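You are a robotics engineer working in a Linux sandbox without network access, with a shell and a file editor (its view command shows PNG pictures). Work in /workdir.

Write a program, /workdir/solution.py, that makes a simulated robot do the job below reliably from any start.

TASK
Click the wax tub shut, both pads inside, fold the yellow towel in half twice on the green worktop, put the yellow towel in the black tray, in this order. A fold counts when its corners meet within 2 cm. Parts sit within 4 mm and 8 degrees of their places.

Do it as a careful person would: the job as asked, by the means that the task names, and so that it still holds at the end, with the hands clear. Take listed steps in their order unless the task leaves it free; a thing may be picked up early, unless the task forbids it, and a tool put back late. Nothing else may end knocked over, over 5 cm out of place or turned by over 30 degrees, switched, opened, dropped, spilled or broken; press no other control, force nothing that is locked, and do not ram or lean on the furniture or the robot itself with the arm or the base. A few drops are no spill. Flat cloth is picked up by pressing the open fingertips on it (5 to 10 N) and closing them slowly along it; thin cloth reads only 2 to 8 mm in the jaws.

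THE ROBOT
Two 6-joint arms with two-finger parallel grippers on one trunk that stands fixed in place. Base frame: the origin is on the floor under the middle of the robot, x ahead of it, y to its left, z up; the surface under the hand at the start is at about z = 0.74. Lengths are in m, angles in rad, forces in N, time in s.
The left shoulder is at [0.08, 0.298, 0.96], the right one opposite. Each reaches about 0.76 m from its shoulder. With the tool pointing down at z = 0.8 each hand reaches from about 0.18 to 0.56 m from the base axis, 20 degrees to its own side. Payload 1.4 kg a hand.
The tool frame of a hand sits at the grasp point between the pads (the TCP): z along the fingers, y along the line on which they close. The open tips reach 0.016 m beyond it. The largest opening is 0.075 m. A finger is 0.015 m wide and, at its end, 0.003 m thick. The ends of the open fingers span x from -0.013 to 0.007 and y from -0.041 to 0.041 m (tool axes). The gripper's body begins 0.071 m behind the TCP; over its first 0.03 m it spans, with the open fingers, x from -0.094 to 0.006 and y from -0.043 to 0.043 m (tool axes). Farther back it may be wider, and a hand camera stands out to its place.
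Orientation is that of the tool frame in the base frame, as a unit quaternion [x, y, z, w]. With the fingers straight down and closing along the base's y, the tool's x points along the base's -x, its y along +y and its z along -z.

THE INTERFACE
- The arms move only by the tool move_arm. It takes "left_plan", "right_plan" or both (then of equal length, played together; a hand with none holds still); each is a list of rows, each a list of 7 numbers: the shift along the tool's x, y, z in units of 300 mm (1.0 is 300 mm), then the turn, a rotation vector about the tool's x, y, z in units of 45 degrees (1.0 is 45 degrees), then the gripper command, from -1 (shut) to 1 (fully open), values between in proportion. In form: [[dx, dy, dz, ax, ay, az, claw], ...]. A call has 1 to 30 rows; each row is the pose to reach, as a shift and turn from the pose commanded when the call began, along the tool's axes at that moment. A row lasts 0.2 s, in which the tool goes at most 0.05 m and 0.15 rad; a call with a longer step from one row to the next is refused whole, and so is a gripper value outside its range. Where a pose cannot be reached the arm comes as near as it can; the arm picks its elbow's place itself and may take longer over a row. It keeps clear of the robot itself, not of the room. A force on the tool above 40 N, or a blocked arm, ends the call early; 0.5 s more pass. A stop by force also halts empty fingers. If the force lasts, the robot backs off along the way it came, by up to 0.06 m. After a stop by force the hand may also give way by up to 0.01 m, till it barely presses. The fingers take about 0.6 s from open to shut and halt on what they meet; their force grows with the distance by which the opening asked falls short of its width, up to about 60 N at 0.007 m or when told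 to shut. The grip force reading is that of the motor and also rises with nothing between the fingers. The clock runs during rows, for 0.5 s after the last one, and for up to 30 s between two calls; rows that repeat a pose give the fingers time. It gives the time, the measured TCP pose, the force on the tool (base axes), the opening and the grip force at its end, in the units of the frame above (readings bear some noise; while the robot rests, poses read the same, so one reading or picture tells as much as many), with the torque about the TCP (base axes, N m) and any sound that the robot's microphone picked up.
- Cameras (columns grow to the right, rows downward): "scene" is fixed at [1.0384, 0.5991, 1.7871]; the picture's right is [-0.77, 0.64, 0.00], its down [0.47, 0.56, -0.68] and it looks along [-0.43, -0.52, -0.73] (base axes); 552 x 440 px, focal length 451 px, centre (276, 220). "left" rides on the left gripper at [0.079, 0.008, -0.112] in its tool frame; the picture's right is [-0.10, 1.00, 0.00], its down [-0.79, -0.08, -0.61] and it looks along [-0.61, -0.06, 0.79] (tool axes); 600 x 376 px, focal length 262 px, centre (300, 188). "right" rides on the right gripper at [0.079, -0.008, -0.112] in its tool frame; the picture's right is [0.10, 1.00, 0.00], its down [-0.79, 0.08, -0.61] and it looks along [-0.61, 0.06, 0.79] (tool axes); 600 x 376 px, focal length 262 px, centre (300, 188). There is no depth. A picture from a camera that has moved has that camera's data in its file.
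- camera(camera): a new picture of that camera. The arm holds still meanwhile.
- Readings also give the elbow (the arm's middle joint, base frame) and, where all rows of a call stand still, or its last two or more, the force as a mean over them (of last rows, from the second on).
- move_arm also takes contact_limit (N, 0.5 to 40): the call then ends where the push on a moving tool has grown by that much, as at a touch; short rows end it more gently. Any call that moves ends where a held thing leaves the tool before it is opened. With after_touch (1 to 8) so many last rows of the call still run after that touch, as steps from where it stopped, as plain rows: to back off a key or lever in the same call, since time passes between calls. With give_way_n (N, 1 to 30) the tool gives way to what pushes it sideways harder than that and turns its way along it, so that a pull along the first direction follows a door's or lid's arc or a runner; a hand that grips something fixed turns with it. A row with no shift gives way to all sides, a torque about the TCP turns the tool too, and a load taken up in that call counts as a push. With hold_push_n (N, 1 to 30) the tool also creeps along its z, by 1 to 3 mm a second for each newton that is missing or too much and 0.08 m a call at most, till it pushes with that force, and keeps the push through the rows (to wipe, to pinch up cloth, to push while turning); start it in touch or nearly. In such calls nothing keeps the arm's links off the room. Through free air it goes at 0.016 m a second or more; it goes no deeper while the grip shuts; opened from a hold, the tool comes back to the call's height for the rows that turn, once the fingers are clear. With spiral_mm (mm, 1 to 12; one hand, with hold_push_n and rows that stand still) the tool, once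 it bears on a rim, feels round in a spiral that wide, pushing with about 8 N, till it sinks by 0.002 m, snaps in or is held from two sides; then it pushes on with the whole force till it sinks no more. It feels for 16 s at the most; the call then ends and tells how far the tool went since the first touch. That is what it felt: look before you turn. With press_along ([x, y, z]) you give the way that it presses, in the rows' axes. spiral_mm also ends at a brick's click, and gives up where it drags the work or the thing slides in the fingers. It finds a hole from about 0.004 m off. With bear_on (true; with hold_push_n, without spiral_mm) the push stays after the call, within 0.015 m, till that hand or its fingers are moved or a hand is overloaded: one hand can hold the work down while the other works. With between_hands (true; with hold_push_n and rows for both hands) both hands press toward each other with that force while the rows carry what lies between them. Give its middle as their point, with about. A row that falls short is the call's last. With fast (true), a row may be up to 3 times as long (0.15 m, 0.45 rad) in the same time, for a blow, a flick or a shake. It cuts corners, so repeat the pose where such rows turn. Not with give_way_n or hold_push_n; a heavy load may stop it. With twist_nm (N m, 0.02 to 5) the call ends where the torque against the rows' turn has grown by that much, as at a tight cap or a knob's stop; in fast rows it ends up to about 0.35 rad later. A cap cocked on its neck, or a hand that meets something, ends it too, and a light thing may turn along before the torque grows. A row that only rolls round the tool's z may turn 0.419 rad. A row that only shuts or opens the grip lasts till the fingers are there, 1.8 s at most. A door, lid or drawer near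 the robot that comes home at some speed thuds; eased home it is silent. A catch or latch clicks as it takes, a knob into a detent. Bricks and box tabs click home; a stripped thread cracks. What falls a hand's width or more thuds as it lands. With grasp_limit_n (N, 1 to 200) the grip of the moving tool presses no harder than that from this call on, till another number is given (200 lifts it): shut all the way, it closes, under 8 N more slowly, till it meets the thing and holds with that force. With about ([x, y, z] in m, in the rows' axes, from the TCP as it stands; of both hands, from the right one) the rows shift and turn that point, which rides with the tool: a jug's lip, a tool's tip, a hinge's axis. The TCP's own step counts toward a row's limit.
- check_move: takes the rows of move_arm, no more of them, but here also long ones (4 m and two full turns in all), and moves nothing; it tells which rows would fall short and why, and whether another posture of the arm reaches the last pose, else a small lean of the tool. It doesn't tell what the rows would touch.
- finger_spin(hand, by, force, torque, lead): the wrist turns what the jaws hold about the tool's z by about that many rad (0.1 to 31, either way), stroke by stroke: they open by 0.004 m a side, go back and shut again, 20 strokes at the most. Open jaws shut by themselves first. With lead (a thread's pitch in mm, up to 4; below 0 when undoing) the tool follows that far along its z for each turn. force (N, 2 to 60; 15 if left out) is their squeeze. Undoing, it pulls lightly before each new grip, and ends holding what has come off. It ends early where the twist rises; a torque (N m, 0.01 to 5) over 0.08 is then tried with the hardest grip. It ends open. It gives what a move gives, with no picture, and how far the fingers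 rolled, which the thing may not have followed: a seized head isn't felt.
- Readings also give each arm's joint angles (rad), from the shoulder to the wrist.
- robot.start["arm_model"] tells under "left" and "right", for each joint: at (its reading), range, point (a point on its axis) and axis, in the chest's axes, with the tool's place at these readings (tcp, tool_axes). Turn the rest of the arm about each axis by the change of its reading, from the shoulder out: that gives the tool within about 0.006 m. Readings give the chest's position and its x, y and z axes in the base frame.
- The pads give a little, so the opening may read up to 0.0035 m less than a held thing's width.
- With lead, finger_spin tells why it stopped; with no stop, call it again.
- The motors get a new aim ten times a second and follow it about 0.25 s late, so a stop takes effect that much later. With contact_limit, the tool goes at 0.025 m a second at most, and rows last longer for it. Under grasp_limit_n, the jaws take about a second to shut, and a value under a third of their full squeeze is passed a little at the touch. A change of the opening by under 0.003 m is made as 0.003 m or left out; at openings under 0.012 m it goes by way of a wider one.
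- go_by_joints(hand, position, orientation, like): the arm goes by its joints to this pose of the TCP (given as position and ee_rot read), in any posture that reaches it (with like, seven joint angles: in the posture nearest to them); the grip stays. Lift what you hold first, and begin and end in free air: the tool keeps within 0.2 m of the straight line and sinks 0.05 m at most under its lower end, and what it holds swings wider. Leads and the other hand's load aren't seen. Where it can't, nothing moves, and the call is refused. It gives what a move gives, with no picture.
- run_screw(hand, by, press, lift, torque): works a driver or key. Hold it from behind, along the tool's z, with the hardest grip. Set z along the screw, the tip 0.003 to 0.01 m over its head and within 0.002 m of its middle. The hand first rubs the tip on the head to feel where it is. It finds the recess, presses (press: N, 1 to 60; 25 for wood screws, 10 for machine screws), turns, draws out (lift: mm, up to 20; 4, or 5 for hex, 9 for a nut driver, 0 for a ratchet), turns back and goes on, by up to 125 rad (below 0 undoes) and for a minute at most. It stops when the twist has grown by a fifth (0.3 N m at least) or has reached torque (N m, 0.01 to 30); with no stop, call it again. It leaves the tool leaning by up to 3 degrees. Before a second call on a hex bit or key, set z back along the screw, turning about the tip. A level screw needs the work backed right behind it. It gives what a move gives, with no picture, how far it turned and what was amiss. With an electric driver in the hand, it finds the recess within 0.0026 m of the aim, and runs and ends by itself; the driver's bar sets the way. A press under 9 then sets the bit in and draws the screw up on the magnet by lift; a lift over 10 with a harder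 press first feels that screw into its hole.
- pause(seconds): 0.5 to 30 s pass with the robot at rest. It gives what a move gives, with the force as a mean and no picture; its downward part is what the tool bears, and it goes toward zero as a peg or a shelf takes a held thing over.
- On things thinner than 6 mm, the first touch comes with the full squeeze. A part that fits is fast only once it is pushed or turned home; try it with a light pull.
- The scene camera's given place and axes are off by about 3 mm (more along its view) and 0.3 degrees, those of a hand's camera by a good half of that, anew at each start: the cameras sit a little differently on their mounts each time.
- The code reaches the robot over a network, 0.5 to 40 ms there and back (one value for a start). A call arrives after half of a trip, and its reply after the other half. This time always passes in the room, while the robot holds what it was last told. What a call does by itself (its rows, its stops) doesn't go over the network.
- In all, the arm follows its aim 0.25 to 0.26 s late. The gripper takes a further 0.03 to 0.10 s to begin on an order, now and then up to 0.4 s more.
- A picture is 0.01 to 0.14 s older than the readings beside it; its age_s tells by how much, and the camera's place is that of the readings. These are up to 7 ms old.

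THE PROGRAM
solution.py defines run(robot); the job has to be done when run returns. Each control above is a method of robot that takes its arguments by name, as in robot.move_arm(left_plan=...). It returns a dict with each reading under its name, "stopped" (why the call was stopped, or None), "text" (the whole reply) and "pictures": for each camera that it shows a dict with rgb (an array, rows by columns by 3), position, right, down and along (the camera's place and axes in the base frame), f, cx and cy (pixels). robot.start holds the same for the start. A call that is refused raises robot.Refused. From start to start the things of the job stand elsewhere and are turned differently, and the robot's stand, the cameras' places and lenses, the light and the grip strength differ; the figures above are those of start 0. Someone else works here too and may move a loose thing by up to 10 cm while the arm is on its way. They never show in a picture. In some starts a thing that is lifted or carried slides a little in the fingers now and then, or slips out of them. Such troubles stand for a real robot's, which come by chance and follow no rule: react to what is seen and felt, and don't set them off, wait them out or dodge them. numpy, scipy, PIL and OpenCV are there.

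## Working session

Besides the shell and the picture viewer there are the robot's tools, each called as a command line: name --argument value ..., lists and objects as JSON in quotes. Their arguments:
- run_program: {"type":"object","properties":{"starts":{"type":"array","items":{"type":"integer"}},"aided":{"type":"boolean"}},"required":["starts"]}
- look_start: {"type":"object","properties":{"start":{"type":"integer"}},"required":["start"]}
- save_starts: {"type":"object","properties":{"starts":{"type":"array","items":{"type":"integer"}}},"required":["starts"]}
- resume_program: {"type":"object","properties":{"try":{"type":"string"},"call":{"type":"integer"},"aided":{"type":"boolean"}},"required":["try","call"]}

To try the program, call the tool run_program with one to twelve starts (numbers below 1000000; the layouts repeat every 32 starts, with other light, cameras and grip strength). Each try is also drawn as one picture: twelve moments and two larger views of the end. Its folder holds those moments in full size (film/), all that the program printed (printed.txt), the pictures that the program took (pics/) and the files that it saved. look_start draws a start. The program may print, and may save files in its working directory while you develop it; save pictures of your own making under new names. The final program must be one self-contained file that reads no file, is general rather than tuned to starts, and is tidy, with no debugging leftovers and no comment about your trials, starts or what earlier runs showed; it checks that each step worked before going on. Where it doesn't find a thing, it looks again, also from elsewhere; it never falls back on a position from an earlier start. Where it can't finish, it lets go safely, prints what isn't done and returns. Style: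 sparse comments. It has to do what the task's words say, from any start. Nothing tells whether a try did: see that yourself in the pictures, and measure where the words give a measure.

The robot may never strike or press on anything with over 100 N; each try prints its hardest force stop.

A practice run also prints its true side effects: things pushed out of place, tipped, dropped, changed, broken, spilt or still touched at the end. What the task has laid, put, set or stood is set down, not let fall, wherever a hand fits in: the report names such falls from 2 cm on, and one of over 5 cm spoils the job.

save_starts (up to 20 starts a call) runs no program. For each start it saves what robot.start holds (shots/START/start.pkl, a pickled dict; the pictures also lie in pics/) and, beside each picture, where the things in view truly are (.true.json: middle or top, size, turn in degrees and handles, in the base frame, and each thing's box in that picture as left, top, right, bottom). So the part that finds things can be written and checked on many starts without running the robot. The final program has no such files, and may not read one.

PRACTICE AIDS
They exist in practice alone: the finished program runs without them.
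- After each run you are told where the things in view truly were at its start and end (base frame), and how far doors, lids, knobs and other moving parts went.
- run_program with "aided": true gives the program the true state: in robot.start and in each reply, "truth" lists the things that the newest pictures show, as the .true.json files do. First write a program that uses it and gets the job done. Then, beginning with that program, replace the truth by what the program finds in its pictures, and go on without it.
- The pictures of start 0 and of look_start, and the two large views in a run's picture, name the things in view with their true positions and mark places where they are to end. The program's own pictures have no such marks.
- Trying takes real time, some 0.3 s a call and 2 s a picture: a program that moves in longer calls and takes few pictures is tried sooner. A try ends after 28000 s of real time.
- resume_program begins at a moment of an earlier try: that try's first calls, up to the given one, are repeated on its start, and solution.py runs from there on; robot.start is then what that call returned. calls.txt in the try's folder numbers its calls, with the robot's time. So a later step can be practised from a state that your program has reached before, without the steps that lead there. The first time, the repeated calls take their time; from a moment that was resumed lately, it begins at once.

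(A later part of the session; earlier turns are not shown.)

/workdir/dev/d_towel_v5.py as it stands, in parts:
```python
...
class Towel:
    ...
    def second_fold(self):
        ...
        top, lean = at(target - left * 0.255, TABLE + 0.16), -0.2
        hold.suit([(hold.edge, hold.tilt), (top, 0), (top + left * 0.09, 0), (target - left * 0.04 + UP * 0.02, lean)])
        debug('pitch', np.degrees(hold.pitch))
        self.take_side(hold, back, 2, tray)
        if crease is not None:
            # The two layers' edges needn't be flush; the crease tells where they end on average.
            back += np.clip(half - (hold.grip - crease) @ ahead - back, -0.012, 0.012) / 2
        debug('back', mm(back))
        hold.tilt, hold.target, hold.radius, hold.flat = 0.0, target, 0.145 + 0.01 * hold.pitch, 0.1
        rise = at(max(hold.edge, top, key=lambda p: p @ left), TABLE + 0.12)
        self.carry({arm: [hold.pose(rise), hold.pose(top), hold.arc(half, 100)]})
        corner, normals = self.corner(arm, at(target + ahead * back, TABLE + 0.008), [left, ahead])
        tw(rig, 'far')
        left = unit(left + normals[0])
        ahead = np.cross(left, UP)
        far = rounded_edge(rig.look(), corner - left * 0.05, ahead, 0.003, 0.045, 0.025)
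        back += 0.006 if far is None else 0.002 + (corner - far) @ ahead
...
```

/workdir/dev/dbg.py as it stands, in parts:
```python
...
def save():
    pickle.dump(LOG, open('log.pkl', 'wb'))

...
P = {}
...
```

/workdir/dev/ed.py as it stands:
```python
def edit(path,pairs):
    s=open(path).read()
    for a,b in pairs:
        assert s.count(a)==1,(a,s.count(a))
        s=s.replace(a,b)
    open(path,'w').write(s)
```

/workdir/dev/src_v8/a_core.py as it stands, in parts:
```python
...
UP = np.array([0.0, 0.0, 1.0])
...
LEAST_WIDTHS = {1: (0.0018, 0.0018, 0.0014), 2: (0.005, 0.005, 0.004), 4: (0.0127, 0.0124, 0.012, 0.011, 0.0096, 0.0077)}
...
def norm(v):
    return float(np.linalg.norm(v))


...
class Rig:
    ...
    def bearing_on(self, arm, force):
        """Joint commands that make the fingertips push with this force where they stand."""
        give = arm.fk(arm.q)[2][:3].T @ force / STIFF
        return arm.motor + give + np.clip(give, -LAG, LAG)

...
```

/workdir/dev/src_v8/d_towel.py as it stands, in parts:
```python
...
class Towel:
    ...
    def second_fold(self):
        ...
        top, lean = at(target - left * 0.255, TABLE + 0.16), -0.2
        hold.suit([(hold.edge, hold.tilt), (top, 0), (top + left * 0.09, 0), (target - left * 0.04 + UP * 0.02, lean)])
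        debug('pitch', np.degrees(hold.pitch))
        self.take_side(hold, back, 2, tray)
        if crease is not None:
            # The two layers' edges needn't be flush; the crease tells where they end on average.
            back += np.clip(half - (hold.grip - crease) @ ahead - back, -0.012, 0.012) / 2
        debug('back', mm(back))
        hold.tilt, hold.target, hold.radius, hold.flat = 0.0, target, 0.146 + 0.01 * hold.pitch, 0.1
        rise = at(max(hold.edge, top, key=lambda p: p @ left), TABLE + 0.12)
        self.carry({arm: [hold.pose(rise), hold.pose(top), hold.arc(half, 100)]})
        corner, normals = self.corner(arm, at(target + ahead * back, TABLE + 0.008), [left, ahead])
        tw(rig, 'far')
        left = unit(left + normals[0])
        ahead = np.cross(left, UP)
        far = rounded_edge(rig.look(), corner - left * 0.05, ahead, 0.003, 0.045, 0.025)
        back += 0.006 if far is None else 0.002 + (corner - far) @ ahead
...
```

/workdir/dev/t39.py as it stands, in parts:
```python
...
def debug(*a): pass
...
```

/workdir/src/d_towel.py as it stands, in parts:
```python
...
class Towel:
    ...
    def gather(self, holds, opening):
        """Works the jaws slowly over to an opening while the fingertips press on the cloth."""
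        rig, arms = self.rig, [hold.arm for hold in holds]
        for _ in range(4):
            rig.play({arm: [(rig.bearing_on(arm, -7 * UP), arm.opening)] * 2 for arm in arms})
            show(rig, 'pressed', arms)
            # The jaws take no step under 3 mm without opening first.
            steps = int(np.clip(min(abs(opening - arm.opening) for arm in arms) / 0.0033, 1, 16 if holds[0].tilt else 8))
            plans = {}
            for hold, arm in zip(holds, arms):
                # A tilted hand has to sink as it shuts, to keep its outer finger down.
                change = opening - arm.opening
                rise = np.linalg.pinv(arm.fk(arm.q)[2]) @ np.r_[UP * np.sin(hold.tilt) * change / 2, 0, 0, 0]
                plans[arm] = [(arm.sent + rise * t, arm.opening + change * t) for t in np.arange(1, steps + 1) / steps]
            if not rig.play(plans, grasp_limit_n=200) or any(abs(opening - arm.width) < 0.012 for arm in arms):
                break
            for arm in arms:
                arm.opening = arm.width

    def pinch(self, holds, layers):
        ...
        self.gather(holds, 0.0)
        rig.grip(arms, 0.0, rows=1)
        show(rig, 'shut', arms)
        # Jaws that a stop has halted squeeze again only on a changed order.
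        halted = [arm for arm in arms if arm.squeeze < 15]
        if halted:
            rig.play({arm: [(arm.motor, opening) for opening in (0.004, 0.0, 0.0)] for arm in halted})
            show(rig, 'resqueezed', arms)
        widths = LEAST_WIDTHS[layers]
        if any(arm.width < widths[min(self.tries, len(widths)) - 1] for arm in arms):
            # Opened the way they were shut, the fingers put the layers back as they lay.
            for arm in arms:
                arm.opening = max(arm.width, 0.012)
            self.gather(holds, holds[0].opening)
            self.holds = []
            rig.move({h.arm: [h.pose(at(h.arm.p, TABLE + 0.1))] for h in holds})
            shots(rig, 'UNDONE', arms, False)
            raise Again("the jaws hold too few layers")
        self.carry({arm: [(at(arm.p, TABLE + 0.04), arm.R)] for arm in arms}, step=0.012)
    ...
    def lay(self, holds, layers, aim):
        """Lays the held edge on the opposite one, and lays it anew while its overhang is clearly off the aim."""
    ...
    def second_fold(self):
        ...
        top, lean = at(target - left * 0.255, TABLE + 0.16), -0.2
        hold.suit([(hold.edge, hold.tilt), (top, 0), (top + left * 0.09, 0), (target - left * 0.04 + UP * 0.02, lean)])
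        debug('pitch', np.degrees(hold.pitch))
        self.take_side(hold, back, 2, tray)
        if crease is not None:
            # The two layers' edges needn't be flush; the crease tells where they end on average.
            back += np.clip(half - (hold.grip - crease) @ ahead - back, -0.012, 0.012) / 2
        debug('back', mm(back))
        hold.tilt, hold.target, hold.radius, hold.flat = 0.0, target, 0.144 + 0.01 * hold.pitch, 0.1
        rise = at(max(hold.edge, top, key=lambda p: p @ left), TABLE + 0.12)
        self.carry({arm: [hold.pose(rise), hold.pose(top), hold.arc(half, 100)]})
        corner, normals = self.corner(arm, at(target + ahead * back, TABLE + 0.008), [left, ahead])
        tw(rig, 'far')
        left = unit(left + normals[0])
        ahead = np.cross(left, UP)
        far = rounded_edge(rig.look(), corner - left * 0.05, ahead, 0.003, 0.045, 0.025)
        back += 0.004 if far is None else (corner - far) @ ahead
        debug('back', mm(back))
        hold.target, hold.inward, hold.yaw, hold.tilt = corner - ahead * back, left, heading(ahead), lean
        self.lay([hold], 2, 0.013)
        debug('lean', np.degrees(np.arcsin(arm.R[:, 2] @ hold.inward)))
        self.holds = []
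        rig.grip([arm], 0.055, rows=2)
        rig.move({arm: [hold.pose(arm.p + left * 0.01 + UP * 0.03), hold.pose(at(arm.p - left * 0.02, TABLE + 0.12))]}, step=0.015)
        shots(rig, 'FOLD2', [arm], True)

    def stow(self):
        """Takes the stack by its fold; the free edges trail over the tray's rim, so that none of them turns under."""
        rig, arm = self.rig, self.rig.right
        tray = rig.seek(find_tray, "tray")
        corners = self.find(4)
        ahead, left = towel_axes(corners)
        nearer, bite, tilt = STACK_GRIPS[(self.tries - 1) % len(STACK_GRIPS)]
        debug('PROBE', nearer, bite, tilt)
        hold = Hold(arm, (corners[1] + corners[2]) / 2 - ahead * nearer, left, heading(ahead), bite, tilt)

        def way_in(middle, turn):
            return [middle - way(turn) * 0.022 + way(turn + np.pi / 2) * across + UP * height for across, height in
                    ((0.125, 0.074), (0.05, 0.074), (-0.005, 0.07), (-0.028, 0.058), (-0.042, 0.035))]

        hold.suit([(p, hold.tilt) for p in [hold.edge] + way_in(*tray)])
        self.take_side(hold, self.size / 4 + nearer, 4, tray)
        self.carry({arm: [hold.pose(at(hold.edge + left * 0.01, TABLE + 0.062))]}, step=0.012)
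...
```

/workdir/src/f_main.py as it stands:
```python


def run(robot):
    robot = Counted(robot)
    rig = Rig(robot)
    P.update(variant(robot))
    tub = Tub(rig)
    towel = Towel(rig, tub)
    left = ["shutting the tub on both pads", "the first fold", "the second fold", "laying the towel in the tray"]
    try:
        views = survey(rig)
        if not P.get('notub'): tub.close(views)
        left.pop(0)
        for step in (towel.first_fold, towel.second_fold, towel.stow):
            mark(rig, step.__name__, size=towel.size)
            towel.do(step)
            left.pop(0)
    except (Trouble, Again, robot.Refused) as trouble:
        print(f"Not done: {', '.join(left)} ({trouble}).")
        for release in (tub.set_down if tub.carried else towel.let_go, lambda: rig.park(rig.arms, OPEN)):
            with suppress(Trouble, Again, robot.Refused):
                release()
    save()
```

```bash
cd /workdir && cat > dev/t46.py <<'E'
import sys,glob,re,numpy as np
np.set_printoptions(precision=0,suppress=True,linewidth=250)
rows=[]
for d in sorted(sum([glob.glob('/workdir/runs/%s_*'%a) for a in sys.argv[1].split(',')],[])):
    try: T=open(d+'/debug.txt').read()
    except: continue
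    if 'MARK second_fold' not in T: continue
    s=T[T.index('MARK first_fold'):T.index('MARK second_fold')]
    G=lambda tag:[np.array(eval(x),float) for x in re.findall(r'TOWEL %s (\[\[.*\]\])'%tag,s)]
    if not G('FOLD1'): continue
    def tips(tag):
        l=re.findall(r' %s \| (.*)'%tag,s)[-1]
        return [np.array(x.split(),float) for x in re.findall(r'tip \[(.*?)\]',l)],[float(x) for x in re.findall(r'w ([\d.]+)',l)]
    S0,L,La,F1=G('')[-1],G('lift')[-1],G('laid')[-1],G('FOLD1')[-1]
    def fr(C):
        l=C[3,:2]-C[2,:2]; l/=np.linalg.norm(l); return np.array([[l[1],-l[0],0],[l[0],l[1],0],[0,0,1]])
    M0,M=fr(S0),fr(F1)
    pr,sh,li,la=tips('pressed'),tips('shut'),tips('lift'),tips('laid')
    r=[]
    for i in (0,1):
        r.append(np.r_[M0@(pr[0][i]-S0[i]),M0@(L[i]-li[0][i]),M@(La[i]-la[0][i]),(M@(la[0][i]-La[3-i]))[:2],(M@(F1[i]-F1[3-i]))[:2],li[1][i]*10])
    rows.append((d[14:],np.array(r),'resq' in s))
for i in (0,1):
    print('hand',i,': tip-corner at press | corner-tip lift | corner-tip laid | tip-far laid | final | w')
    for n,r,q in sorted(rows,key=lambda x:x[1][i][12]*(1 if i else -1))[int(sys.argv[2]):]:
        x=r[i]; print(n.ljust(14),' | '.join(' '.join('%4.0f'%v for v in x[a:b]) for a,b in ((0,3),(3,6),(6,9),(9,11),(11,13),(13,14))),'resq'*q)
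    R=np.array([r[i] for _,r,_ in rows]); np.set_printoptions(precision=1); print(R.mean(0)); print(R.std(0)); np.set_printoptions(precision=2);print(np.corrcoef(R.T)[[11,12]])
E
python3 dev/t46.py 124,125,126,127,128,129,130,131,132,133,134,136,141,142,143,145,146,148,154 0
```

```text
hand 0 : tip-corner at press | corner-tip lift | corner-tip laid | tip-far laid | final | w
136_start1046     5  -10    2 |    3    8   -4 |    1    9   -4 |  -34   -9 |   -9    7 |   39 
154_start566     11  -11    1 |    1   11   -2 |   -1   14   -1 |  -32   -8 |   -1    5 |   38 resq
134_start495      4  -14    2 |    2   14   -3 |    1   15   -2 |  -34  -14 |  -12    5 |   35 resq
126_start453      6  -11    4 |    4   10   -4 |    2   13   -4 |  -37   -8 |   -3    4 |   47 
126_start474      3   -8    1 |    5    7   -3 |    4   10   -2 |  -33   -8 |   -3    4 |   30 resq
154_start568      4  -12    1 |    5    7    3 |    4    8    6 |  -41   -9 |   -8    4 |   38 resq
125_start430     12  -15    5 |    3   15   -6 |    2   16   -4 |  -35  -12 |   -2    3 |   45 
126_start446      8  -14   -1 |    1   14   -1 |   -0   14    0 |  -34  -11 |   -2    3 |   40 
134_start499     10  -14   -0 |    3   15   -1 |    0   14   -0 |  -32  -11 |   -1    3 |   39 resq
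141_start1066    11  -16    2 |    3   17   -4 |    1   15   -3 |  -34  -11 |   -2    3 |   41 resq
134_start494     11  -12    3 |    4    8    2 |    2   10    2 |  -35  -12 |   -6    3 |   38 
145_start553      6  -14   -0 |    2    8    4 |    0    8    5 |  -34  -12 |   -6    3 |   37 
125_start413      9  -13    2 |   -0    6    9 |   -1    8    7 |  -34  -11 |   -5    3 |   48 
148_start307      8  -14   -2 |    3    9   10 |    2    9   10 |  -32  -14 |  -18    2 |   53 resq
126_start447     11  -13    5 |   -1   13   -4 |   -2   13   -6 |  -32  -11 |   -3    2 |   38 
125_start412     10  -13   -1 |    3   13    0 |    1   13   -0 |  -31  -12 |   -1    2 |   40 
134_start476      6  -12    4 |    5    8    3 |    1   10    3 |  -34  -12 |   -5    2 |   34 resq
125_start428      2  -12    3 |    4   10   -5 |    3   10   -4 |  -36  -11 |  -13    2 |   41 
125_start414     12  -11    2 |    4   10   -1 |    2   12    1 |  -32  -11 |    1    2 |   41 resq
134_start506      7  -11    1 |    2    7    4 |    1    7    6 |  -33   -9 |   -3    1 |   34 resq
134_start480      7  -14    3 |    2    6    6 |    1    7    7 |  -37  -13 |   -4    1 |   42 resq
126_start448      8  -12   -1 |    2   13   -0 |    2   13    0 |  -35  -13 |   -2    1 |   38 
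126_start461      6  -11    0 |    2   12   -3 |    1   12   -3 |  -33  -16 |  -11    1 |   42 resq
154_start574     11  -12   -1 |    3   10    2 |    2   11    3 |  -32  -11 |   -6    1 |   36 resq
154_start569     10  -11   -2 |    3    6   12 |    3    6   12 |  -37  -10 |   -4    1 |   36 
154_start573      8  -13    1 |    1    2   10 |    1    2   10 |  -35   -9 |   -4    0 |   36 resq
134_start477      8  -10    2 |    2    8    5 |    2    8    4 |  -32  -11 |   -3    0 |   29 
136_start1047     6  -11    0 |    4   11   -1 |    2   12   -2 |  -32  -16 |   -2    0 |   34 
125_start434      9  -20    4 |    0   18   -7 |   -3   17   -6 |  -36  -17 |   -3    0 |   49 
148_start1056     9  -10    2 |    6    3    3 |    4    4    3 |  -35  -11 |   -2    0 |   40 resq
134_start479      9  -12    1 |   -0   12   -4 |   -2   12   -3 |  -32  -14 |   -1    0 |   44 
145_start1066    10  -15    2 |    2   16   -4 |    1   15   -3 |  -34  -11 |   -2    0 |   39 resq
126_start450      9  -17    1 |    0   16   -2 |   -1   15   -2 |  -33  -15 |   -1    0 |   40 resq
125_start415     10  -16   -0 |   -0   16   -0 |   -2   16   -1 |  -31  -16 |    0    0 |   38 resq
154_start570      5   -8   -0 |    3    4    4 |    2    5    4 |  -34   -7 |    0    0 |   41 resq
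134_start493     11  -15    1 |   -0   14   -1 |   -1   14   -1 |  -36  -15 |   -6   -0 |   46 resq
125_start433      4  -12    0 |    4    8    3 |    3   10    4 |  -34  -14 |    2   -0 |   35 
148_start1095     7  -14    2 |    3    8    8 |    2    8   10 |  -37  -12 |   -4   -0 |   40 resq
126_start445     10  -16   -0 |    1    8    9 |   -0   10    8 |  -32  -15 |   -4   -1 |   36 
154_start572      6  -13    3 |    4    8    4 |    2   10    2 |  -38  -16 |   -6   -1 |   42 
125_start432      8  -12    3 |    1    4    6 |    0    4    5 |  -35  -12 |   -3   -1 |   39 resq
154_start577      7  -15    0 |    2    7    9 |    1    7    9 |  -36  -14 |   -1   -1 |   40 resq
134_start484      5   -9    1 |    4   12   -4 |    1   15   -4 |  -35  -15 |   -1   -1 |   38 resq
126_start444      9  -11   -0 |    3   11    1 |    1   11    1 |  -36  -12 |   -0   -1 |   38 
154_start567      7  -10    2 |    2    6    9 |    2    6    8 |  -35  -10 |   -4   -1 |   38 
125_start435     10  -15    2 |    0   17   -2 |   -1   16   -2 |  -31  -16 |    1   -1 |   39 resq
125_start429      4  -13    0 |    3    9    5 |    3    9    5 |  -37  -13 |   -5   -1 |   29 
126_start452      6   -8    3 |    3    6    2 |    1    9    2 |  -38   -9 |   -6   -2 |   48 resq
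134_start481     10  -13   -1 |    3    4   12 |    3    4   12 |  -35  -11 |   -2   -2 |   38 
136_start1043     9  -16   -1 |    1   10    8 |   -1    9    9 |  -33  -16 |   -0   -2 |   36 
148_start220      9  -14    4 |    2    8    7 |    0   10    6 |  -35  -14 |   -5   -2 |   37 resq
154_start576      7  -15    1 |    4    7    7 |    2    7    7 |  -36  -14 |    1   -2 |   41 
126_start449     10   -9    2 |    4    5    3 |    4    7    5 |  -34  -13 |    1   -2 |   32 
154_start575      5  -12   -0 |    3    6    6 |    1    7    6 |  -36  -14 |   -3   -2 |   36 
126_start451      9  -14    1 |    2    6    8 |   -0    7    9 |  -33  -14 |   -2   -3 |   39 
154_start571     12  -12    3 |    3    9    4 |    0   11    4 |  -36  -16 |   -7   -3 |   32 
134_start497     10  -14   -2 |    0   12   -0 |    0   12   -0 |  -27  -15 |    6   -3 |   40 resq
145_start1081    10  -14    2 |    4    7    2 |    4    8    2 |  -33  -15 |   -0   -4 |   42 resq
125_start431      7  -17    2 |    4   11    2 |    2   11    3 |  -30  -19 |    3   -6 |   36 
[  8.  -12.8   1.3   2.5   9.7   2.1   1.2  10.3   2.5 -34.1 -12.5  -3.3   0.5  38.9]
[2.5 2.4 1.7 1.5 3.8 4.8 1.5 3.5 4.8 2.2 2.6 3.9 2.4 4.6]
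[[ 0.32 -0.15 -0.12 -0.12  0.11 -0.05 -0.1   0.09 -0.06  0.37 -0.13  1.   -0.41 -0.21]
 [-0.13  0.19  0.11  0.06  0.2  -0.4   0.    0.26 -0.36 -0.1   0.58 -0.41  1.    0.14]]
hand 1 : tip-corner at press | corner-tip lift | corner-tip laid | tip-far laid | final | w
126_start461     15   17   -3 |    3  -15    2 |    2  -15    3 |  -31   22 |    1    7 |   38 resq
126_start448      6   15   -2 |    2  -13    2 |    2  -15    0 |  -33   24 |   -0    7 |   42 
154_start576      6   15   -0 |    1  -13   -0 |   -0  -14   -1 |  -35   23 |   -3    7 |   31 
134_start479     12   18   -3 |   -0  -17    2 |    1  -16    2 |  -31   27 |    3    8 |   39 
134_start484      7   13   -1 |   -2   -9   -3 |   -2   -7   -5 |  -41   17 |   -0    8 |   34 resq
148_start220      4   14   -2 |   -1  -11   -1 |   -3  -12    0 |  -33   24 |   -0    8 |   39 resq
126_start444      5   14    1 |    3  -13   -2 |    1  -14   -2 |  -37   23 |   -4    8 |   38 
126_start451     10   15   -3 |   -0  -14    0 |   -1  -13    1 |  -34   26 |   -2    9 |   35 
134_start493      1   15   -2 |    4  -12   -3 |    4  -13   -2 |  -34   24 |    3    9 |   40 resq
125_start435      8   14    0 |    1  -14   -1 |   -0  -14   -1 |  -32   25 |    0    9 |   51 resq
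126_start445      7    8   -3 |   -1   -7    0 |   -2   -8    0 |  -36   18 |   -2    9 |   29 
154_start574      9   11   -1 |    1   -9   -1 |   -1  -10   -2 |  -34   23 |    2   10 |   27 resq
126_start474      8   15   -2 |    1  -16    4 |    1  -15    4 |  -35   24 |    2   10 |   36 resq
154_start569     10   14   -1 |    1  -13    0 |    0  -13    0 |  -34   25 |    1   10 |   32 
126_start453      6   13   -1 |    5  -14    2 |    3  -16    2 |  -37   26 |    0   10 |   47 
126_start447      9   15   -2 |   -1  -13    2 |    0  -13    2 |  -33   26 |   -1   10 |   35 
148_start307      7   16    0 |    0  -13   -2 |    1  -13   -4 |  -33   25 |   -1   10 |   37 resq
125_start430     12   14   -0 |    1  -13   -1 |   -1  -13   -2 |  -34   26 |   -0   10 |   35 
125_start415      7   11   -3 |    1   -6    2 |    1   -6    2 |  -33   21 |   -2   10 |   35 resq
125_start414      8   14   -0 |    4  -13   -0 |    3  -15   -2 |  -31   26 |    4   11 |   35 resq
154_start575      9   15   -0 |   -1  -11   -2 |   -1  -12   -2 |  -33   27 |   -4   11 |   40 
125_start433      9   12   -1 |    0   -9    2 |    0   -9    2 |  -35   21 |    1   11 |   38 
141_start1066     6   13   -2 |    0   -7   -4 |   -1   -7   -4 |  -35   25 |   -1   11 |   29 resq
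125_start432     10   16    0 |   -1  -14   -2 |   -2  -14   -3 |  -31   28 |   -1   11 |   50 resq
145_start1081     9   11   -5 |    1  -11    3 |    0  -11    3 |  -37   22 |   -1   11 |   45 resq
126_start450      9   14    1 |   -1  -11   -3 |   -2  -12   -4 |  -31   27 |   -4   11 |   50 resq
125_start434      5   10   -3 |    0   -8   15 |   -1   -8   14 |  -32   21 |   -5   12 |   25 
136_start1047     7   12   -7 |   -0   -8    3 |   -1   -8    3 |  -31   22 |    2   12 |   27 
134_start495      7   17   -3 |   -1  -16    0 |   -3  -15    1 |  -29   27 |   -3   12 |   48 resq
134_start497      5   13   -3 |    1  -10   -0 |    0  -11   -1 |  -31   25 |    1   12 |   34 resq
125_start429      3   11   -3 |    3  -11   -2 |    3  -10   -2 |  -37   21 |   -1   12 |   29 
134_start499      6   13   -2 |    2  -12    2 |    2  -13    2 |  -27   25 |    8   12 |   37 resq
125_start431      7   15   -2 |   -3  -13   -2 |   -6  -13   -3 |  -35   25 |   -1   12 |   28 
134_start480      3   14   -5 |    2   -7    3 |    2   -8    2 |  -34   26 |    5   13 |   35 resq
154_start573      6   12   -2 |   -0  -11   -1 |   -1  -12   -0 |  -31   24 |    3   13 |   44 resq
125_start428      6   11   -1 |    1  -10   -1 |   -1  -12   -1 |  -33   23 |    1   13 |   36 
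154_start566      4   14   -2 |    0  -12    0 |   -1  -13   -1 |  -32   26 |    8   13 |   27 resq
145_start553      6   14   -1 |    2  -12    2 |    0  -14   -1 |  -35   27 |    6   13 |   34 
125_start412      5   14   -1 |   -3  -11   -2 |   -4  -13   -2 |  -33   26 |    4   13 |   26 
154_start567      8   15   -5 |    1  -10   13 |    0  -10   13 |  -35   27 |   -5   13 |   30 
148_start1056    10   14   -1 |    1  -11   -1 |    1  -13   -2 |  -35   25 |    3   14 |   46 resq
154_start572      2   12   -2 |    0   -6   -0 |   -1   -8    1 |  -38   24 |    7   14 |   26 
126_start452      4   15    1 |   -3  -13   -4 |   -5  -14   -6 |  -33   22 |  -11   14 |   26 resq
126_start446      4   13   -1 |    0  -12   -0 |   -1  -13   -2 |  -31   26 |    7   14 |   35 
145_start1066     5   13   -1 |    1   -8   -3 |   -0   -8   -2 |  -34   24 |   -3   14 |   32 resq
136_start1043     4   14    1 |    1   -8   -2 |   -0   -8   -3 |  -30   25 |   -2   14 |   23 
136_start1046     6   11   -2 |    0  -11   -1 |   -2  -10   -2 |  -32   24 |    4   15 |   35 
154_start577      7   12   -1 |   -1  -10   -2 |   -2   -9   -3 |  -40   25 |    1   15 |   28 resq
134_start476      2   13   -1 |   -1  -10   -1 |   -2  -11    0 |  -34   26 |    6   15 |   26 resq
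134_start506      5   16   -2 |    4   -7   17 |    4   -7   17 |  -33   26 |   10   16 |   26 resq
125_start413      7   12   -3 |    1  -11    1 |    0  -12    2 |  -26   28 |    4   16 |   32 
134_start481     13   12   -4 |   -2  -11    0 |   -3  -10    0 |  -33   25 |    1   16 |   41 
134_start494     10   14   -1 |    0   -8   -0 |   -1   -8    0 |  -32   27 |   13   17 |   35 
134_start477      4   12   -1 |    1  -10   -3 |   -0  -10   -2 |  -29   26 |   14   17 |   36 
148_start1095     7   12   -1 |   -3  -10   -2 |   -5   -8   -3 |  -34   27 |   -2   18 |   24 resq
154_start571      6   16   -1 |   -6  -11    7 |   -4  -14    8 |  -36   26 |   -3   18 |   20 
154_start568      6   11   -2 |   -0   -9    0 |   -2  -10   -0 |  -38   28 |   11   19 |   42 resq
126_start449      8   15   -1 |    0    2   -2 |   -1    2   -3 |  -37   26 |    6   21 |   26 
154_start570      5   18   -2 |   -0  -14   -2 |   -1  -16   -3 |  -34   31 |    0   22 |   27 resq
[  6.8  13.6  -1.7   0.3 -10.9   0.5  -0.6 -11.2   0.2 -33.5  24.8   1.4  12.4  34.5]
[2.8 2.  1.5 2.  3.  4.  2.  3.2 4.1 2.8 2.4 4.6 3.3 7.3]
[[-0.14 -0.14 -0.11  0.32  0.22  0.04  0.24  0.19  0.04  0.15  0.29  1.    0.37 -0.  ]
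 [-0.22 -0.07  0.03 -0.28  0.43  0.02 -0.31  0.4  -0.   -0.02  0.48  0.37  1.   -0.38]]
```

```bash
cd /workdir && python3 - <<'E'
exec(open('dev/ed.py').read())
edit('src/d_towel.py',[("0.0, target, 0.144 + 0.01 * hold.pitch, 0.1","0.0, target, 0.145 + 0.01 * hold.pitch, 0.1"),
("self.lay([hold], 2, 0.013)","self.lay([hold], 2, 0.014)")])
E
sed -n '/MARK stow/,$p' runs/154_start571/debug.txt | cut -c1-160; ls runs/154_start571/pics | grep png | tail -22 | tr '\n' ' '
```

```text
 102.5 MARK stow 89
 105.0 find [[323.7, -142.5], [373.8, -306.6], [584.3, -231.9], [520.6, -67.9]] [-7.2 44.6 -2.8 31.8]
 105.0    TOWEL  [[500, -78, 749], [496, -80, 754], [500, -82, 761], [505, -74, 743]] 0.775 0.26
 105.0 PROBE 0.028 0.058 0.26
 105.0 room 94.2
 108.6 approach right [ 452.6 -278.5  756. ] [ 447.9 -278.8  756. ]
 111.0 approach right [ 447.9 -278.8  756. ] [ 448.3 -279.3  756. ]
 115.0 pressed | r tip [ 438.5 -256.2  748.5] F [ 4.3  0.3 11. ] w 63.8 g 0
 122.8 STOP stopped in row 8 (right hand): the held thing left the tool; the commanded pose is now the measured one
 123.7 pressed | r tip [ 435.2 -252.5  746.1] F [1.7 0.9 8.3] w 30.4 g 2
 124.9 STOP stopped in row 1 (right hand): the held thing left the tool; the commanded pose is now the measured one
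 125.8 pressed | r tip [ 434.  -251.3  746.4] F [-0.4 -0.8  8.3] w 27.0 g 1
 129.8 shut | r tip [ 432.9 -248.7  750.7] F [2.2 0.1 6. ] w 9.9 g 51
 131.2 pressed | r tip [ 432.7 -249.8  748.2] F [1.1 0.2 8.5] w 13.3 g 8
 136.2 UNDONE | r tip [ 429.5 -248.5  838.2] F [-0.2 -0.1 -1.1] w 63.8 g 0
 137.5    TOWEL UNDONE [[502, -78, 749], [498, -80, 754], [500, -83, 762], [508, -75, 743]] 0.775 0.25
 137.5 AGAIN the jaws hold too few layers
 138.2 anchored [ -4.9  -2.4 -10.6]
 140.4 find [[323.4, -131.0], [362.9, -299.4], [577.5, -240.5], [526.3, -68.7]] [-5.8 43.7  0.5 33.4]
 140.4    TOWEL  [[502, -78, 749], [498, -80, 754], [500, -83, 762], [508, -75, 743]] 0.775 0.25
 140.4 PROBE 0.028 0.068 0.2
 140.4 room 95.3
 144.1 approach right [ 443.1 -277.2  756. ] [ 438.4 -271.1  756. ]
 146.6 approach right [ 438.4 -271.1  756. ] [ 438.4 -269.4  756. ]
 151.7 pressed | r tip [ 428.9 -240.3  747.6] F [0.4 0.4 8.1] w 73.7 g 0
 164.2 shut | r tip [ 422.4 -228.2  749.6] F [-0.6  0.6  4.9] w 14.5 g 47
 165.5 lift | r tip [ 421.1 -227.6  776.8] F [-0.9  0.3 -2.1] w 13.9 g 44
 166.7    TOWEL lift [[499, -88, 749], [494, -90, 754], [494, -96, 763], [505, -84, 743]] 0.817 0.2
 172.9 over | r tip [ 382.8 -502.4  808.6] F [-3.5  3.8 -0.4] w 13.9 g 44
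 174.1    TOWEL over [[492, -400, 753], [488, -406, 759], [496, -421, 766], [495, -399, 747]] 0.848 0.18
 175.8 mid | r tip [ 383.6 -542.7  772.7] F [-2.3  2.6  0.9] w 13.9 g 45
 177.0    TOWEL mid [[489, -416, 753], [485, -422, 759], [493, -437, 767], [492, -414, 747]] 0.812 0.21
 177.0 trailing 93.5
 180.9 STOWED | r tip [ 383.2 -541.9  877.3] F [-1.3  0.2 -1.7] w 39.7 g 0
 182.2    TOWEL STOWED [[490, -415, 753], [486, -421, 759], [494, -437, 767], [492, -413, 747]] 0.778 0.26
 184.3 stowed [[-94.5, -101.8], [108.9, 93.7]]
102_right.png 103_scene.png 105_scene.png 106_scene.png 109_right.png 113_right.png 130_right.png 133_scene.png 134_scene.png 137_right.png 140_right.png 151_right.png 153_scene.png 156_right.png 157_scene.png 160_right.png 161_scene.png 165_right.png 166_scene.png 168_scene.png 169_scene.png 170_scene.png 
```

```bash
cd /workdir && python3 - <<'E'
from PIL import Image
import glob
d='runs/154_start571/pics/'
ims=[Image.open(d+n) for n in ('102_right.png','113_right.png','130_right.png','140_right.png','151_right.png','165_right.png')]
W=Image.new('RGB',(1800,752))
for i,m in enumerate(ims): W.paste(m,(600*(i%3),376*(i//3)))
W.save('/tmp/v.png')
E
```

```text
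(no output)
```

View /tmp/v.png

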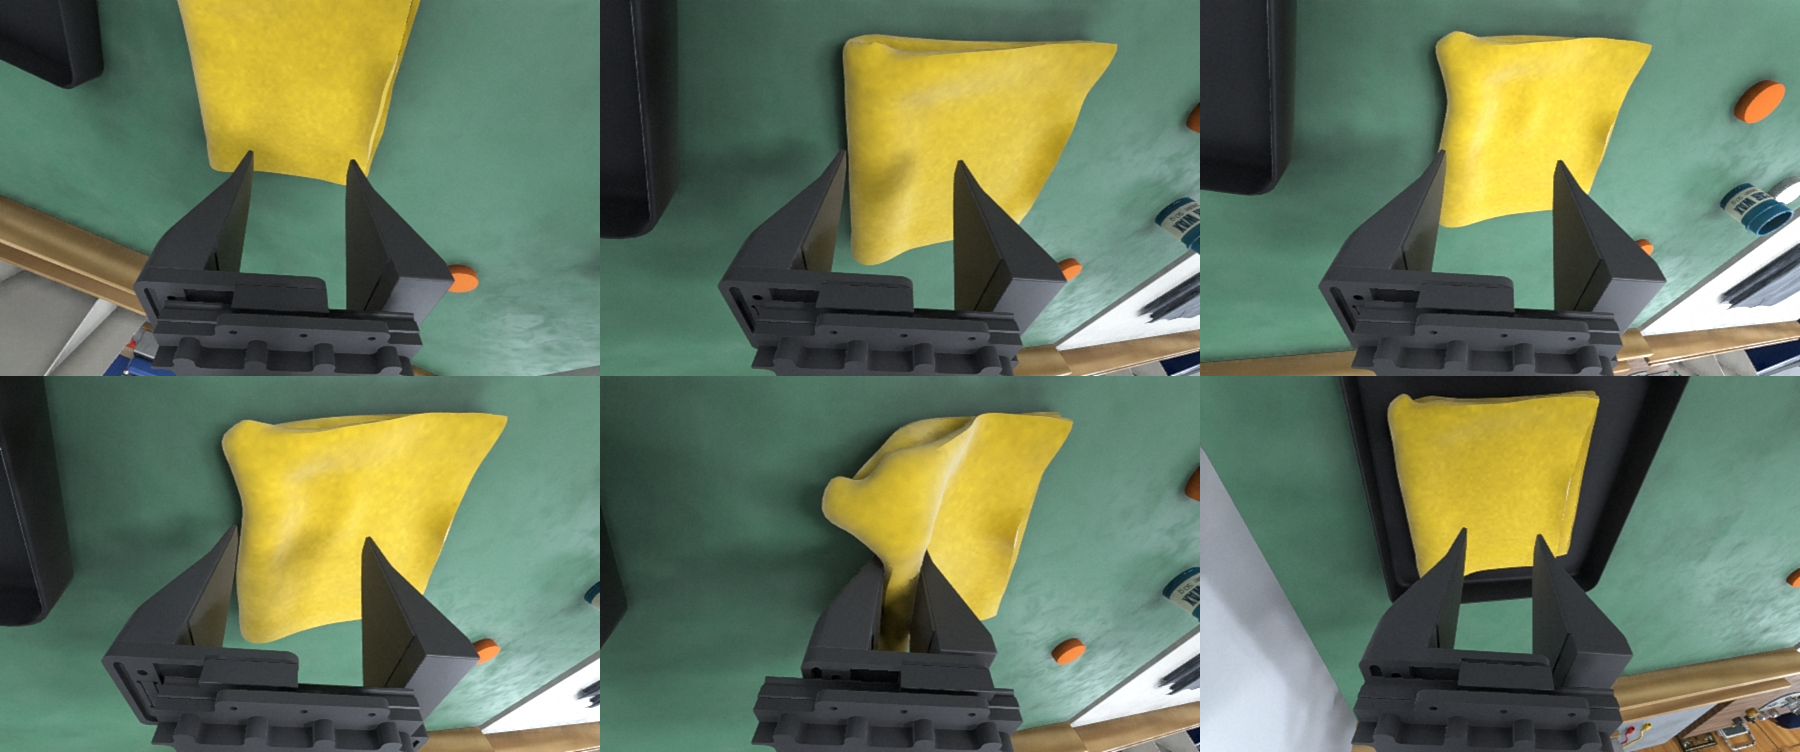

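```bash
cd /workdir && cat > dev/t47.py <<'E'
import sys,glob,re,numpy as np
np.set_printoptions(precision=0,suppress=True,linewidth=250)
rows=[]
for d in sorted(glob.glob('/workdir/runs/1[0-9][0-9]_*')):
    n=int(d[14:17])
    if n<int(sys.argv[1]): continue
    try: T=open(d+'/debug.txt').read()
    except: continue
    if 'MARK stow' not in T: continue
    s=T[T.index('MARK stow'):]
    G=lambda tag:[np.array(eval(x),float) for x in re.findall(r'TOWEL %s (\[\[.*\]\])'%tag,s)]
    if not G('STOWED'): continue
    v=(re.findall(r'VARIANT (.*)',T) or [''])[0].replace("'notub': 1",'')
    F2,S=G('')[0],G('STOWED')[-1]
    f=re.findall(r'find (\[\[.*?\]\])',s)[0]; C=np.array(eval(f)); l=C[0]-C[1]+C[3]-C[2]; l/=np.linalg.norm(l); M=np.array([[l[1],-l[0]],l])
    a=(F2[:3]-F2[3])[:,:2]@M.T; b=(S[:3]-S[3])[:,:2]
    w=[float(x) for x in re.findall(r'shut \| r tip .* w ([\d.]+)',s)]
    z=[x.split()[2] for x in re.findall(r'(?:pressed|shut) \| r tip \[(.*?)\]',s)]
    rows.append((len(w),w[-1],d[14:].ljust(14),(b-a)[:,1],(b-a)[:,0],w,v,z[:2],s.count('STOP')))
for r in sorted(rows,key=lambda r:r[:2]): print(*r[2:])
E
python3 dev/t47.py 111
```

```text
126_start449   [ 2.  5. -5.] [-2.  0. 11.] [10.0] {, 'scoop': 0.45, 'sink': 0.2} ['749.4', '753.7'] 0
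126_start448   [ -8.  -8. -11.] [-4. -2.  4.] [11.0] {, 'scoop': 0.45} ['747.1', '749.9'] 0
125_start413   [ -6.  -3. -10.] [-2.  1.  9.] [11.2] {} ['745.2', '748.5'] 0
125_start429   [ -7.  -7. -10.] [-3.  2. 10.] [11.2] {} ['745.8', '747.8'] 0
126_start474   [-5. -4. -9.] [-0. -3.  5.] [11.6] {, 'sink': 0.25} ['745.3', '749.'] 0
115_start380   [-7. -5. -6.] [3. 3. 7.] [11.9] {} ['744.9', '748.6'] 0
125_start412   [-12.  -7. -15.] [-0.  3. 11.] [11.9] {} ['747.3', '749.9'] 0
126_start452   [-14.  -7. -11.] [0. 1. 4.] [12.5] {, 'scoop': 0.45, 'sink': 0.2} ['752.5', '752.5'] 0
127_start412   [-11.  -4. -12.] [-4. -1.  7.] [12.5] {'undos': 2} ['746.9', '749.6'] 0
125_start415   [-3. -3. -8.] [-1.  2.  7.] [12.8] {} ['746.', '747.2'] 0
115_start355   [ 1.  1. -5.] [1. 1. 4.] [12.9] {} ['747.2', '748.5'] 0
126_start446   [-3.  1. -6.] [-0.  1. 10.] [13.0] {, 'scoop': 0.45} ['747.4', '749.8'] 0
115_start357   [ 1.  3. -3.] [ 3.  3. 10.] [13.1] {} ['748.3', '748.7'] 0
134_start484   [ 1.  3. -3.] [0. 1. 4.] [13.1] {} ['749.7', '748.9'] 0
115_start371   [ 0.  2. -2.] [0. 0. 7.] [13.2] {} ['748.6', '747.5'] 0
125_start430   [ 0.  2. -3.] [-3. -2.  3.] [13.2] {} ['748.6', '749.5'] 0
134_start494   [-0.  0. -7.] [ 2. -1. 11.] [13.2] {} ['747.1', '746.8'] 0
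154_start576   [3. 2. 1.] [-1. -1.  4.] [13.2] {} ['749.2', '749.4'] 0
136_start1043  [2. 5. 3.] [-1.  3.  4.] [13.3] {} ['750.6', '751.5'] 0
115_start356   [-0.  2. -1.] [1. 2. 7.] [13.4] {} ['749.7', '749.8'] 0
134_start480   [ 1.  1. -3.] [-0.  7. 10.] [13.4] {} ['744.5', '747.3'] 0
154_start572   [0. 4. 1.] [ 2.  2. 10.] [13.4] {} ['745.3', '745.2'] 0
154_start573   [ 1.  2. -4.] [1. 1. 9.] [13.4] {} ['746.', '747.4'] 0
126_start445   [-2.  0. -2.] [4. 4. 9.] [13.5] {, 'sink': 0.25} ['744.8', '744.4'] 0
134_start476   [ 0.  2. -3.] [ 1. -1.  7.] [13.5] {} ['746.4', '747.'] 0
148_start307   [1. 3. 1.] [10.  3.  7.] [13.5] {} ['750.6', '749.3'] 0
115_start376   [-5. -4. -9.] [3. 3. 8.] [13.6] {} ['747.1', '749.2'] 0
125_start431   [ 3.  1. -2.] [-1. -1.  5.] [13.6] {} ['747.5', '745.9'] 1
138_start512   [-3. -2. -5.] [-2. -1.  4.] [13.6] {} ['747.1', '748.7'] 0
154_start569   [-0.  2. -1.] [1. 1. 7.] [13.6] {} ['748.1', '747.7'] 0
120_start411   [-1. -0. -6.] [-1. -0.  7.] [13.7] {, 'roll': 0.3, 'carry': 0.4} ['747.6', '746.9'] 0
126_start451   [4. 4. 0.] [ 2. -1.  5.] [13.7] {, 'scoop': 0.45} ['746.2', '746.'] 0
134_start481   [3. 3. 1.] [-1.  2.  6.] [13.8] {} ['746.8', '748.9'] 0
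134_start499   [-1.  1. -3.] [-1. -0.  7.] [13.8] {} ['747.8', '746.6'] 0
141_start1066  [-2.  1. -4.] [-1.  3.  7.] [13.8] {} ['747.6', '750.1'] 0
126_start444   [-0.  2.  0.] [1. 5. 7.] [13.9] {, 'scoop': 0.45, 'sink': 0.2} ['748.4', '750.3'] 0
126_start461   [-0. -2. -3.] [8. 3. 7.] [13.9] {, 'scoop': 0.45, 'sink': 0.2} ['745.5', '746.2'] 0
134_start497   [ 4.  2. -0.] [-3. -0.  6.] [13.9] {} ['745.2', '742.7'] 1
138_start510   [-0.  1. -1.] [-1. -2.  3.] [13.9] {} ['746.7', '746.9'] 0
154_start574   [ 0.  0. -3.] [3. 5. 8.] [13.9] {} ['748.2', '748.5'] 0
154_start575   [ 1.  2. -0.] [2. 3. 4.] [13.9] {} ['749.2', '747.3'] 1
122_start404   [ 0.  4. -2.] [-1.  2.  8.] [14.0] {} ['750.3', '752.8'] 0
125_start433   [ 1.  3. -2.] [-2. -3.  2.] [14.0] {} ['747.8', '747.7'] 0
126_start450   [ 2.  4. -1.] [-1.  1.  6.] [14.0] {, 'sink': 0.25} ['750.4', '750.2'] 0
139_start518   [2. 2. 1.] [ 0. -1.  6.] [14.0] {} ['748.6', '748.6'] 0
125_start428   [-2. -3. -5.] [ 6.  8. 10.] [14.1] {} ['747.7', '748.9'] 0
148_start220   [ 2.  3. -0.] [3. 5. 8.] [14.1] {} ['745.2', '746.1'] 0
115_start359   [ 3.  3. -1.] [-1.  0.  4.] [14.2] {} ['749.8', '748.1'] 0
126_start453   [-0.  0. -3.] [-2.  1.  5.] [14.2] {, 'sink': 0.25} ['747.3', '748.3'] 0
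125_start414   [ 1.  2. -1.] [-2. -0.  5.] [14.3] {} ['748.6', '747.8'] 0
125_start432   [ 1.  3. -0.] [-0.  3.  6.] [14.3] {} ['749.', '749.9'] 0
126_start447   [-0.  3. -2.] [1. 3. 7.] [14.3] {, 'scoop': 0.45, 'sink': 0.2} ['747.1', '747.8'] 0
134_start479   [ 3.  3. -0.] [-1. -2.  6.] [14.3] {} ['745.9', '745.'] 0
139_start519   [ 4.  3. -3.] [-2.  4.  9.] [14.3] {} ['749.1', '748.1'] 0
145_start1081  [ 1.  1. -1.] [1. 0. 6.] [14.3] {} ['744.4', '745.8'] 0
139_start516   [ 2. -2. -7.] [ 2.  5. 14.] [14.4] {} ['749.5', '749.'] 0
154_start567   [ 1.  2. -0.] [2. 2. 4.] [14.4] {} ['744.', '742.'] 1
125_start435   [ 4.  2. -2.] [-2. -1.  6.] [14.5] {} ['749.6', '748.3'] 0
145_start1066  [ 0.  0. -5.] [-1.  1.  9.] [14.5] {} ['747.5', '750.1'] 0
154_start570   [ 1.  1. -4.] [-1. -2.  9.] [14.6] {} ['746.4', '746.4'] 0
134_start495   [-5. -3. -7.] [4. 2. 4.] [14.7] {} ['745.7', '746.6'] 0
134_start506   [-1. -0. -7.] [ 2.  0. 11.] [14.8] {} ['745.7', '747.'] 0
115_start382   [-2. -1. -3.] [3. 2. 6.] [15.4] {} ['749.3', '749.5'] 0
125_start434   [ 2.  2. -3.] [0. 2. 7.] [15.4] {} ['746.1', '746.2'] 0
120_start409   [ 3.  2. -5.] [ 0. -4.  5.] [7.9, 11.4] {, 'stow': (0.058, 0.45)} ['753.5', '752.5'] 0
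120_start401   [ -3.  -7. -21.] [ 1.  2. 15.] [8.1, 11.7] {, 'stow': (0.05, 0.55), 'carry': 0.4} ['753.1', '750.7'] 0
115_start378   [-4. -0. -5.] [ 4.  2. 11.] [10.6, 11.9] {} ['747.1', '747.4'] 0
120_start403   [4. 5. 0.] [-2.  0.  7.] [8.2, 12.1] {, 'stow': (0.058, 0.45)} ['754.6', '749.3'] 0
120_start410   [ -5.  -5. -20.] [ 4.  6. 17.] [8.1, 12.2] {, 'stow': (0.05, 0.55), 'carry': 0.4} ['754.9', '745.7'] 1
119_start402   [-1. -0. -9.] [-4. -5.  6.] [11.1, 12.4] {, 'roll': 0.3, 'carry': 0.4} ['746.4', '746.3'] 0
120_start408   [ 1. -0. -9.] [-2. -3.  5.] [9.4, 12.4] {, 'roll': 0.3, 'carry': 0.4} ['750.3', '750.6'] 0
120_start407   [ 2.  1. -6.] [ 1.  6. 12.] [8.3, 12.5] {, 'stow': (0.05, 0.55), 'carry': 0.4} ['753.3', '747.9'] 0
136_start1046  [-3.  0. -2.] [3. 2. 8.] [11.7, 12.5] {} ['747.5', '749.6'] 0
138_start511   [ -3.  -4. -12.] [ 0. -4.  2.] [9.9, 12.6] {} ['748.7', '749.4'] 0
138_start507   [ 1.  6. -2.] [ 2. -0.  4.] [10.8, 12.7] {} ['747.9', '746.'] 1
129_start412   [-4. -0. -8.] [-0.  1.  9.] [12.2, 12.9] {'undos': 2, 'undo': 0.0129} ['747.3', '743.7'] 1
134_start477   [ 1.  7. -1.] [ 2. -1.  9.] [11.6, 12.9] {} ['747.6', '751.3'] 0
134_start493   [1. 5. 2.] [1. 0. 7.] [11.2, 12.9] {} ['745.7', '743.1'] 1
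138_start508   [-1.  9.  5.] [-1. -2.  1.] [12.6, 12.9] {} ['745.4', '746.1'] 0
138_start509   [ -2.  -7. -14.] [ 1. -0.  8.] [11.5, 12.9] {} ['744.3', '748.3'] 0
120_start406   [ 2.  4. -3.] [-2.  2. 10.] [8.6, 13.0] {, 'stow': (0.058, 0.45)} ['753.1', '747.7'] 1
145_start553   [ 1.  2. -1.] [ 2. -2.  5.] [12.1, 13.0] {} ['748.', '749.3'] 0
120_start405   [-12. -19. -28.] [-2. -1.  2.] [9.4, 13.3] {, 'roll': 0.3, 'carry': 0.4} ['745.6', '746.9'] 0
115_start358   [ 3. -4. -7.] [-2. -3.  8.] [10.7, 13.6] {} ['745.3', '750.'] 0
148_start1095  [ 3. 11.  6.] [-0.  0.  2.] [11.6, 13.6] {} ['749.8', '749.4'] 0
115_start386   [  0.   0. -13.] [-0. -1.  8.] [10.1, 13.7] {} ['749.3', '751.1'] 1
120_start404   [  3.  -1. -11.] [-1.  8. 13.] [7.8, 13.7] {, 'stow': (0.05, 0.55), 'carry': 0.4} ['756.4', '754.9'] 0
120_start400   [-1.  4.  1.] [6. 1. 5.] [9.0, 14.0] {, 'stow': (0.058, 0.45)} ['753.9', '748.4'] 0
136_start1047  [-0.  3. -5.] [ 1. 10. 10.] [11.8, 14.1] {} ['742.5', '745.5'] 0
154_start571   [  0.  -5. -18.] [4. 4. 9.] [9.9, 14.5] {} ['748.5', '746.1'] 2
130_start429   [-4. -4. -7.] [-0.  2. 10.] [11.2, 11.0, 11.4] {'undos': 2, 'undo': 0.0129} ['745.9', '748.'] 0
154_start568   [ -4.  -4. -14.] [ 3.  4. 14.] [12.3, 12.3, 12.3] {} ['746.3', '747.8'] 1
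148_start1056  [ 1.  3. -4.] [ 2. -1.  3.] [11.2, 12.1, 12.6] {} ['748.3', '748.5'] 0
154_start577   [-2.  2. -0.] [2. 9. 8.] [11.2, 11.5, 13.0] {} ['747.8', '749.1'] 0
154_start566   [-1.  0. -6.] [-3. -5.  5.] [11.4, 12.2, 11.4, 11.4] {} ['746.4', '750.'] 0
139_start517   [ -5.  -5. -14.] [ 2.  6. 11.] [10.4, 11.5, 11.5, 10.7, 12.6] {} ['746.8', '748.'] 0
131_start412   [-1. -1. -9.] [-1.  0.  9.] [11.9, 11.9, 12.5, 12.2, 12.9, 10.9, 12.5, 11.6] {'undos': 7, 'undo': 0.03, 'probes': [(0.028, 0.058, 0.26), (0.016, 0.058, 0.26), (0.04, 0.058, 0.26), (0.004, 0.058, 0.26), (0.028, 0.068, 0.2), (0.028, 0.05, 0.26), (0.028, 0.058, 0.18), (0.028, 0.058, 0.26)]} ['747.', '750.2'] 0
133_start413   [ -2.  -1. -10.] [2. 2. 9.] [11.4, 13.4, 13.2, 12.8, 12.4, 12.4, 12.0, 13.2] {'undos': 7, 'undo': 0.03, 'probes': [(0.028, 0.058, 0.26), (0.016, 0.058, 0.26), (0.04, 0.058, 0.26), (0.004, 0.058, 0.26), (0.028, 0.068, 0.2), (0.028, 0.05, 0.26), (0.028, 0.058, 0.18), (0.028, 0.058, 0.26)]} ['745.2', '747.8'] 1
132_start429   [-1.  1. -4.] [ 2. -2.  1.] [12.1, 11.2, 11.2, 12.3, 12.8, 13.6, 13.9, 13.6] {'undos': 7, 'undo': 0.03, 'probes': [(0.028, 0.058, 0.26), (0.016, 0.058, 0.26), (0.04, 0.058, 0.26), (0.004, 0.058, 0.26), (0.028, 0.068, 0.2), (0.028, 0.05, 0.26), (0.028, 0.058, 0.18), (0.028, 0.058, 0.26)]} ['745.7', '748.'] 2
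```

```bash
cd /workdir && cp -r src dev/src_v12 && python3 - <<'E'
exec(open('dev/ed.py').read())
edit('src/d_towel.py',[("        debug('PROBE', nearer, bite, tilt)\n","        nearer, bite, tilt = P.get('grip', (nearer, bite, tilt))\n        debug('PROBE', nearer, bite, tilt)\n"),
("        widths = LEAST_WIDTHS[layers]\n","        widths = LEAST_WIDTHS[layers]\n        widths = P.get('least', widths) if layers == 4 else widths\n"),
("rig.bearing_on(arm, -7 * UP)","rig.bearing_on(arm, -(P.get('press', 7) if holds[0].opening > 0.05 else 7) * UP)"),
("0.0, target, 0.145 + 0.01 * hold.pitch, 0.1","0.0, target, 0.146 + 0.01 * hold.pitch, 0.1")])
E
echo "{'all': dict(notub=1, grip=(0.028, 0.058, 0.17), least=(0.008, 0.0077))}" > dev/variants.txt; ./mk.sh src/c_tub.py src/d_towel.py src/e_survey.py src/f_main.py
```

```text
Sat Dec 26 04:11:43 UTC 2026
```

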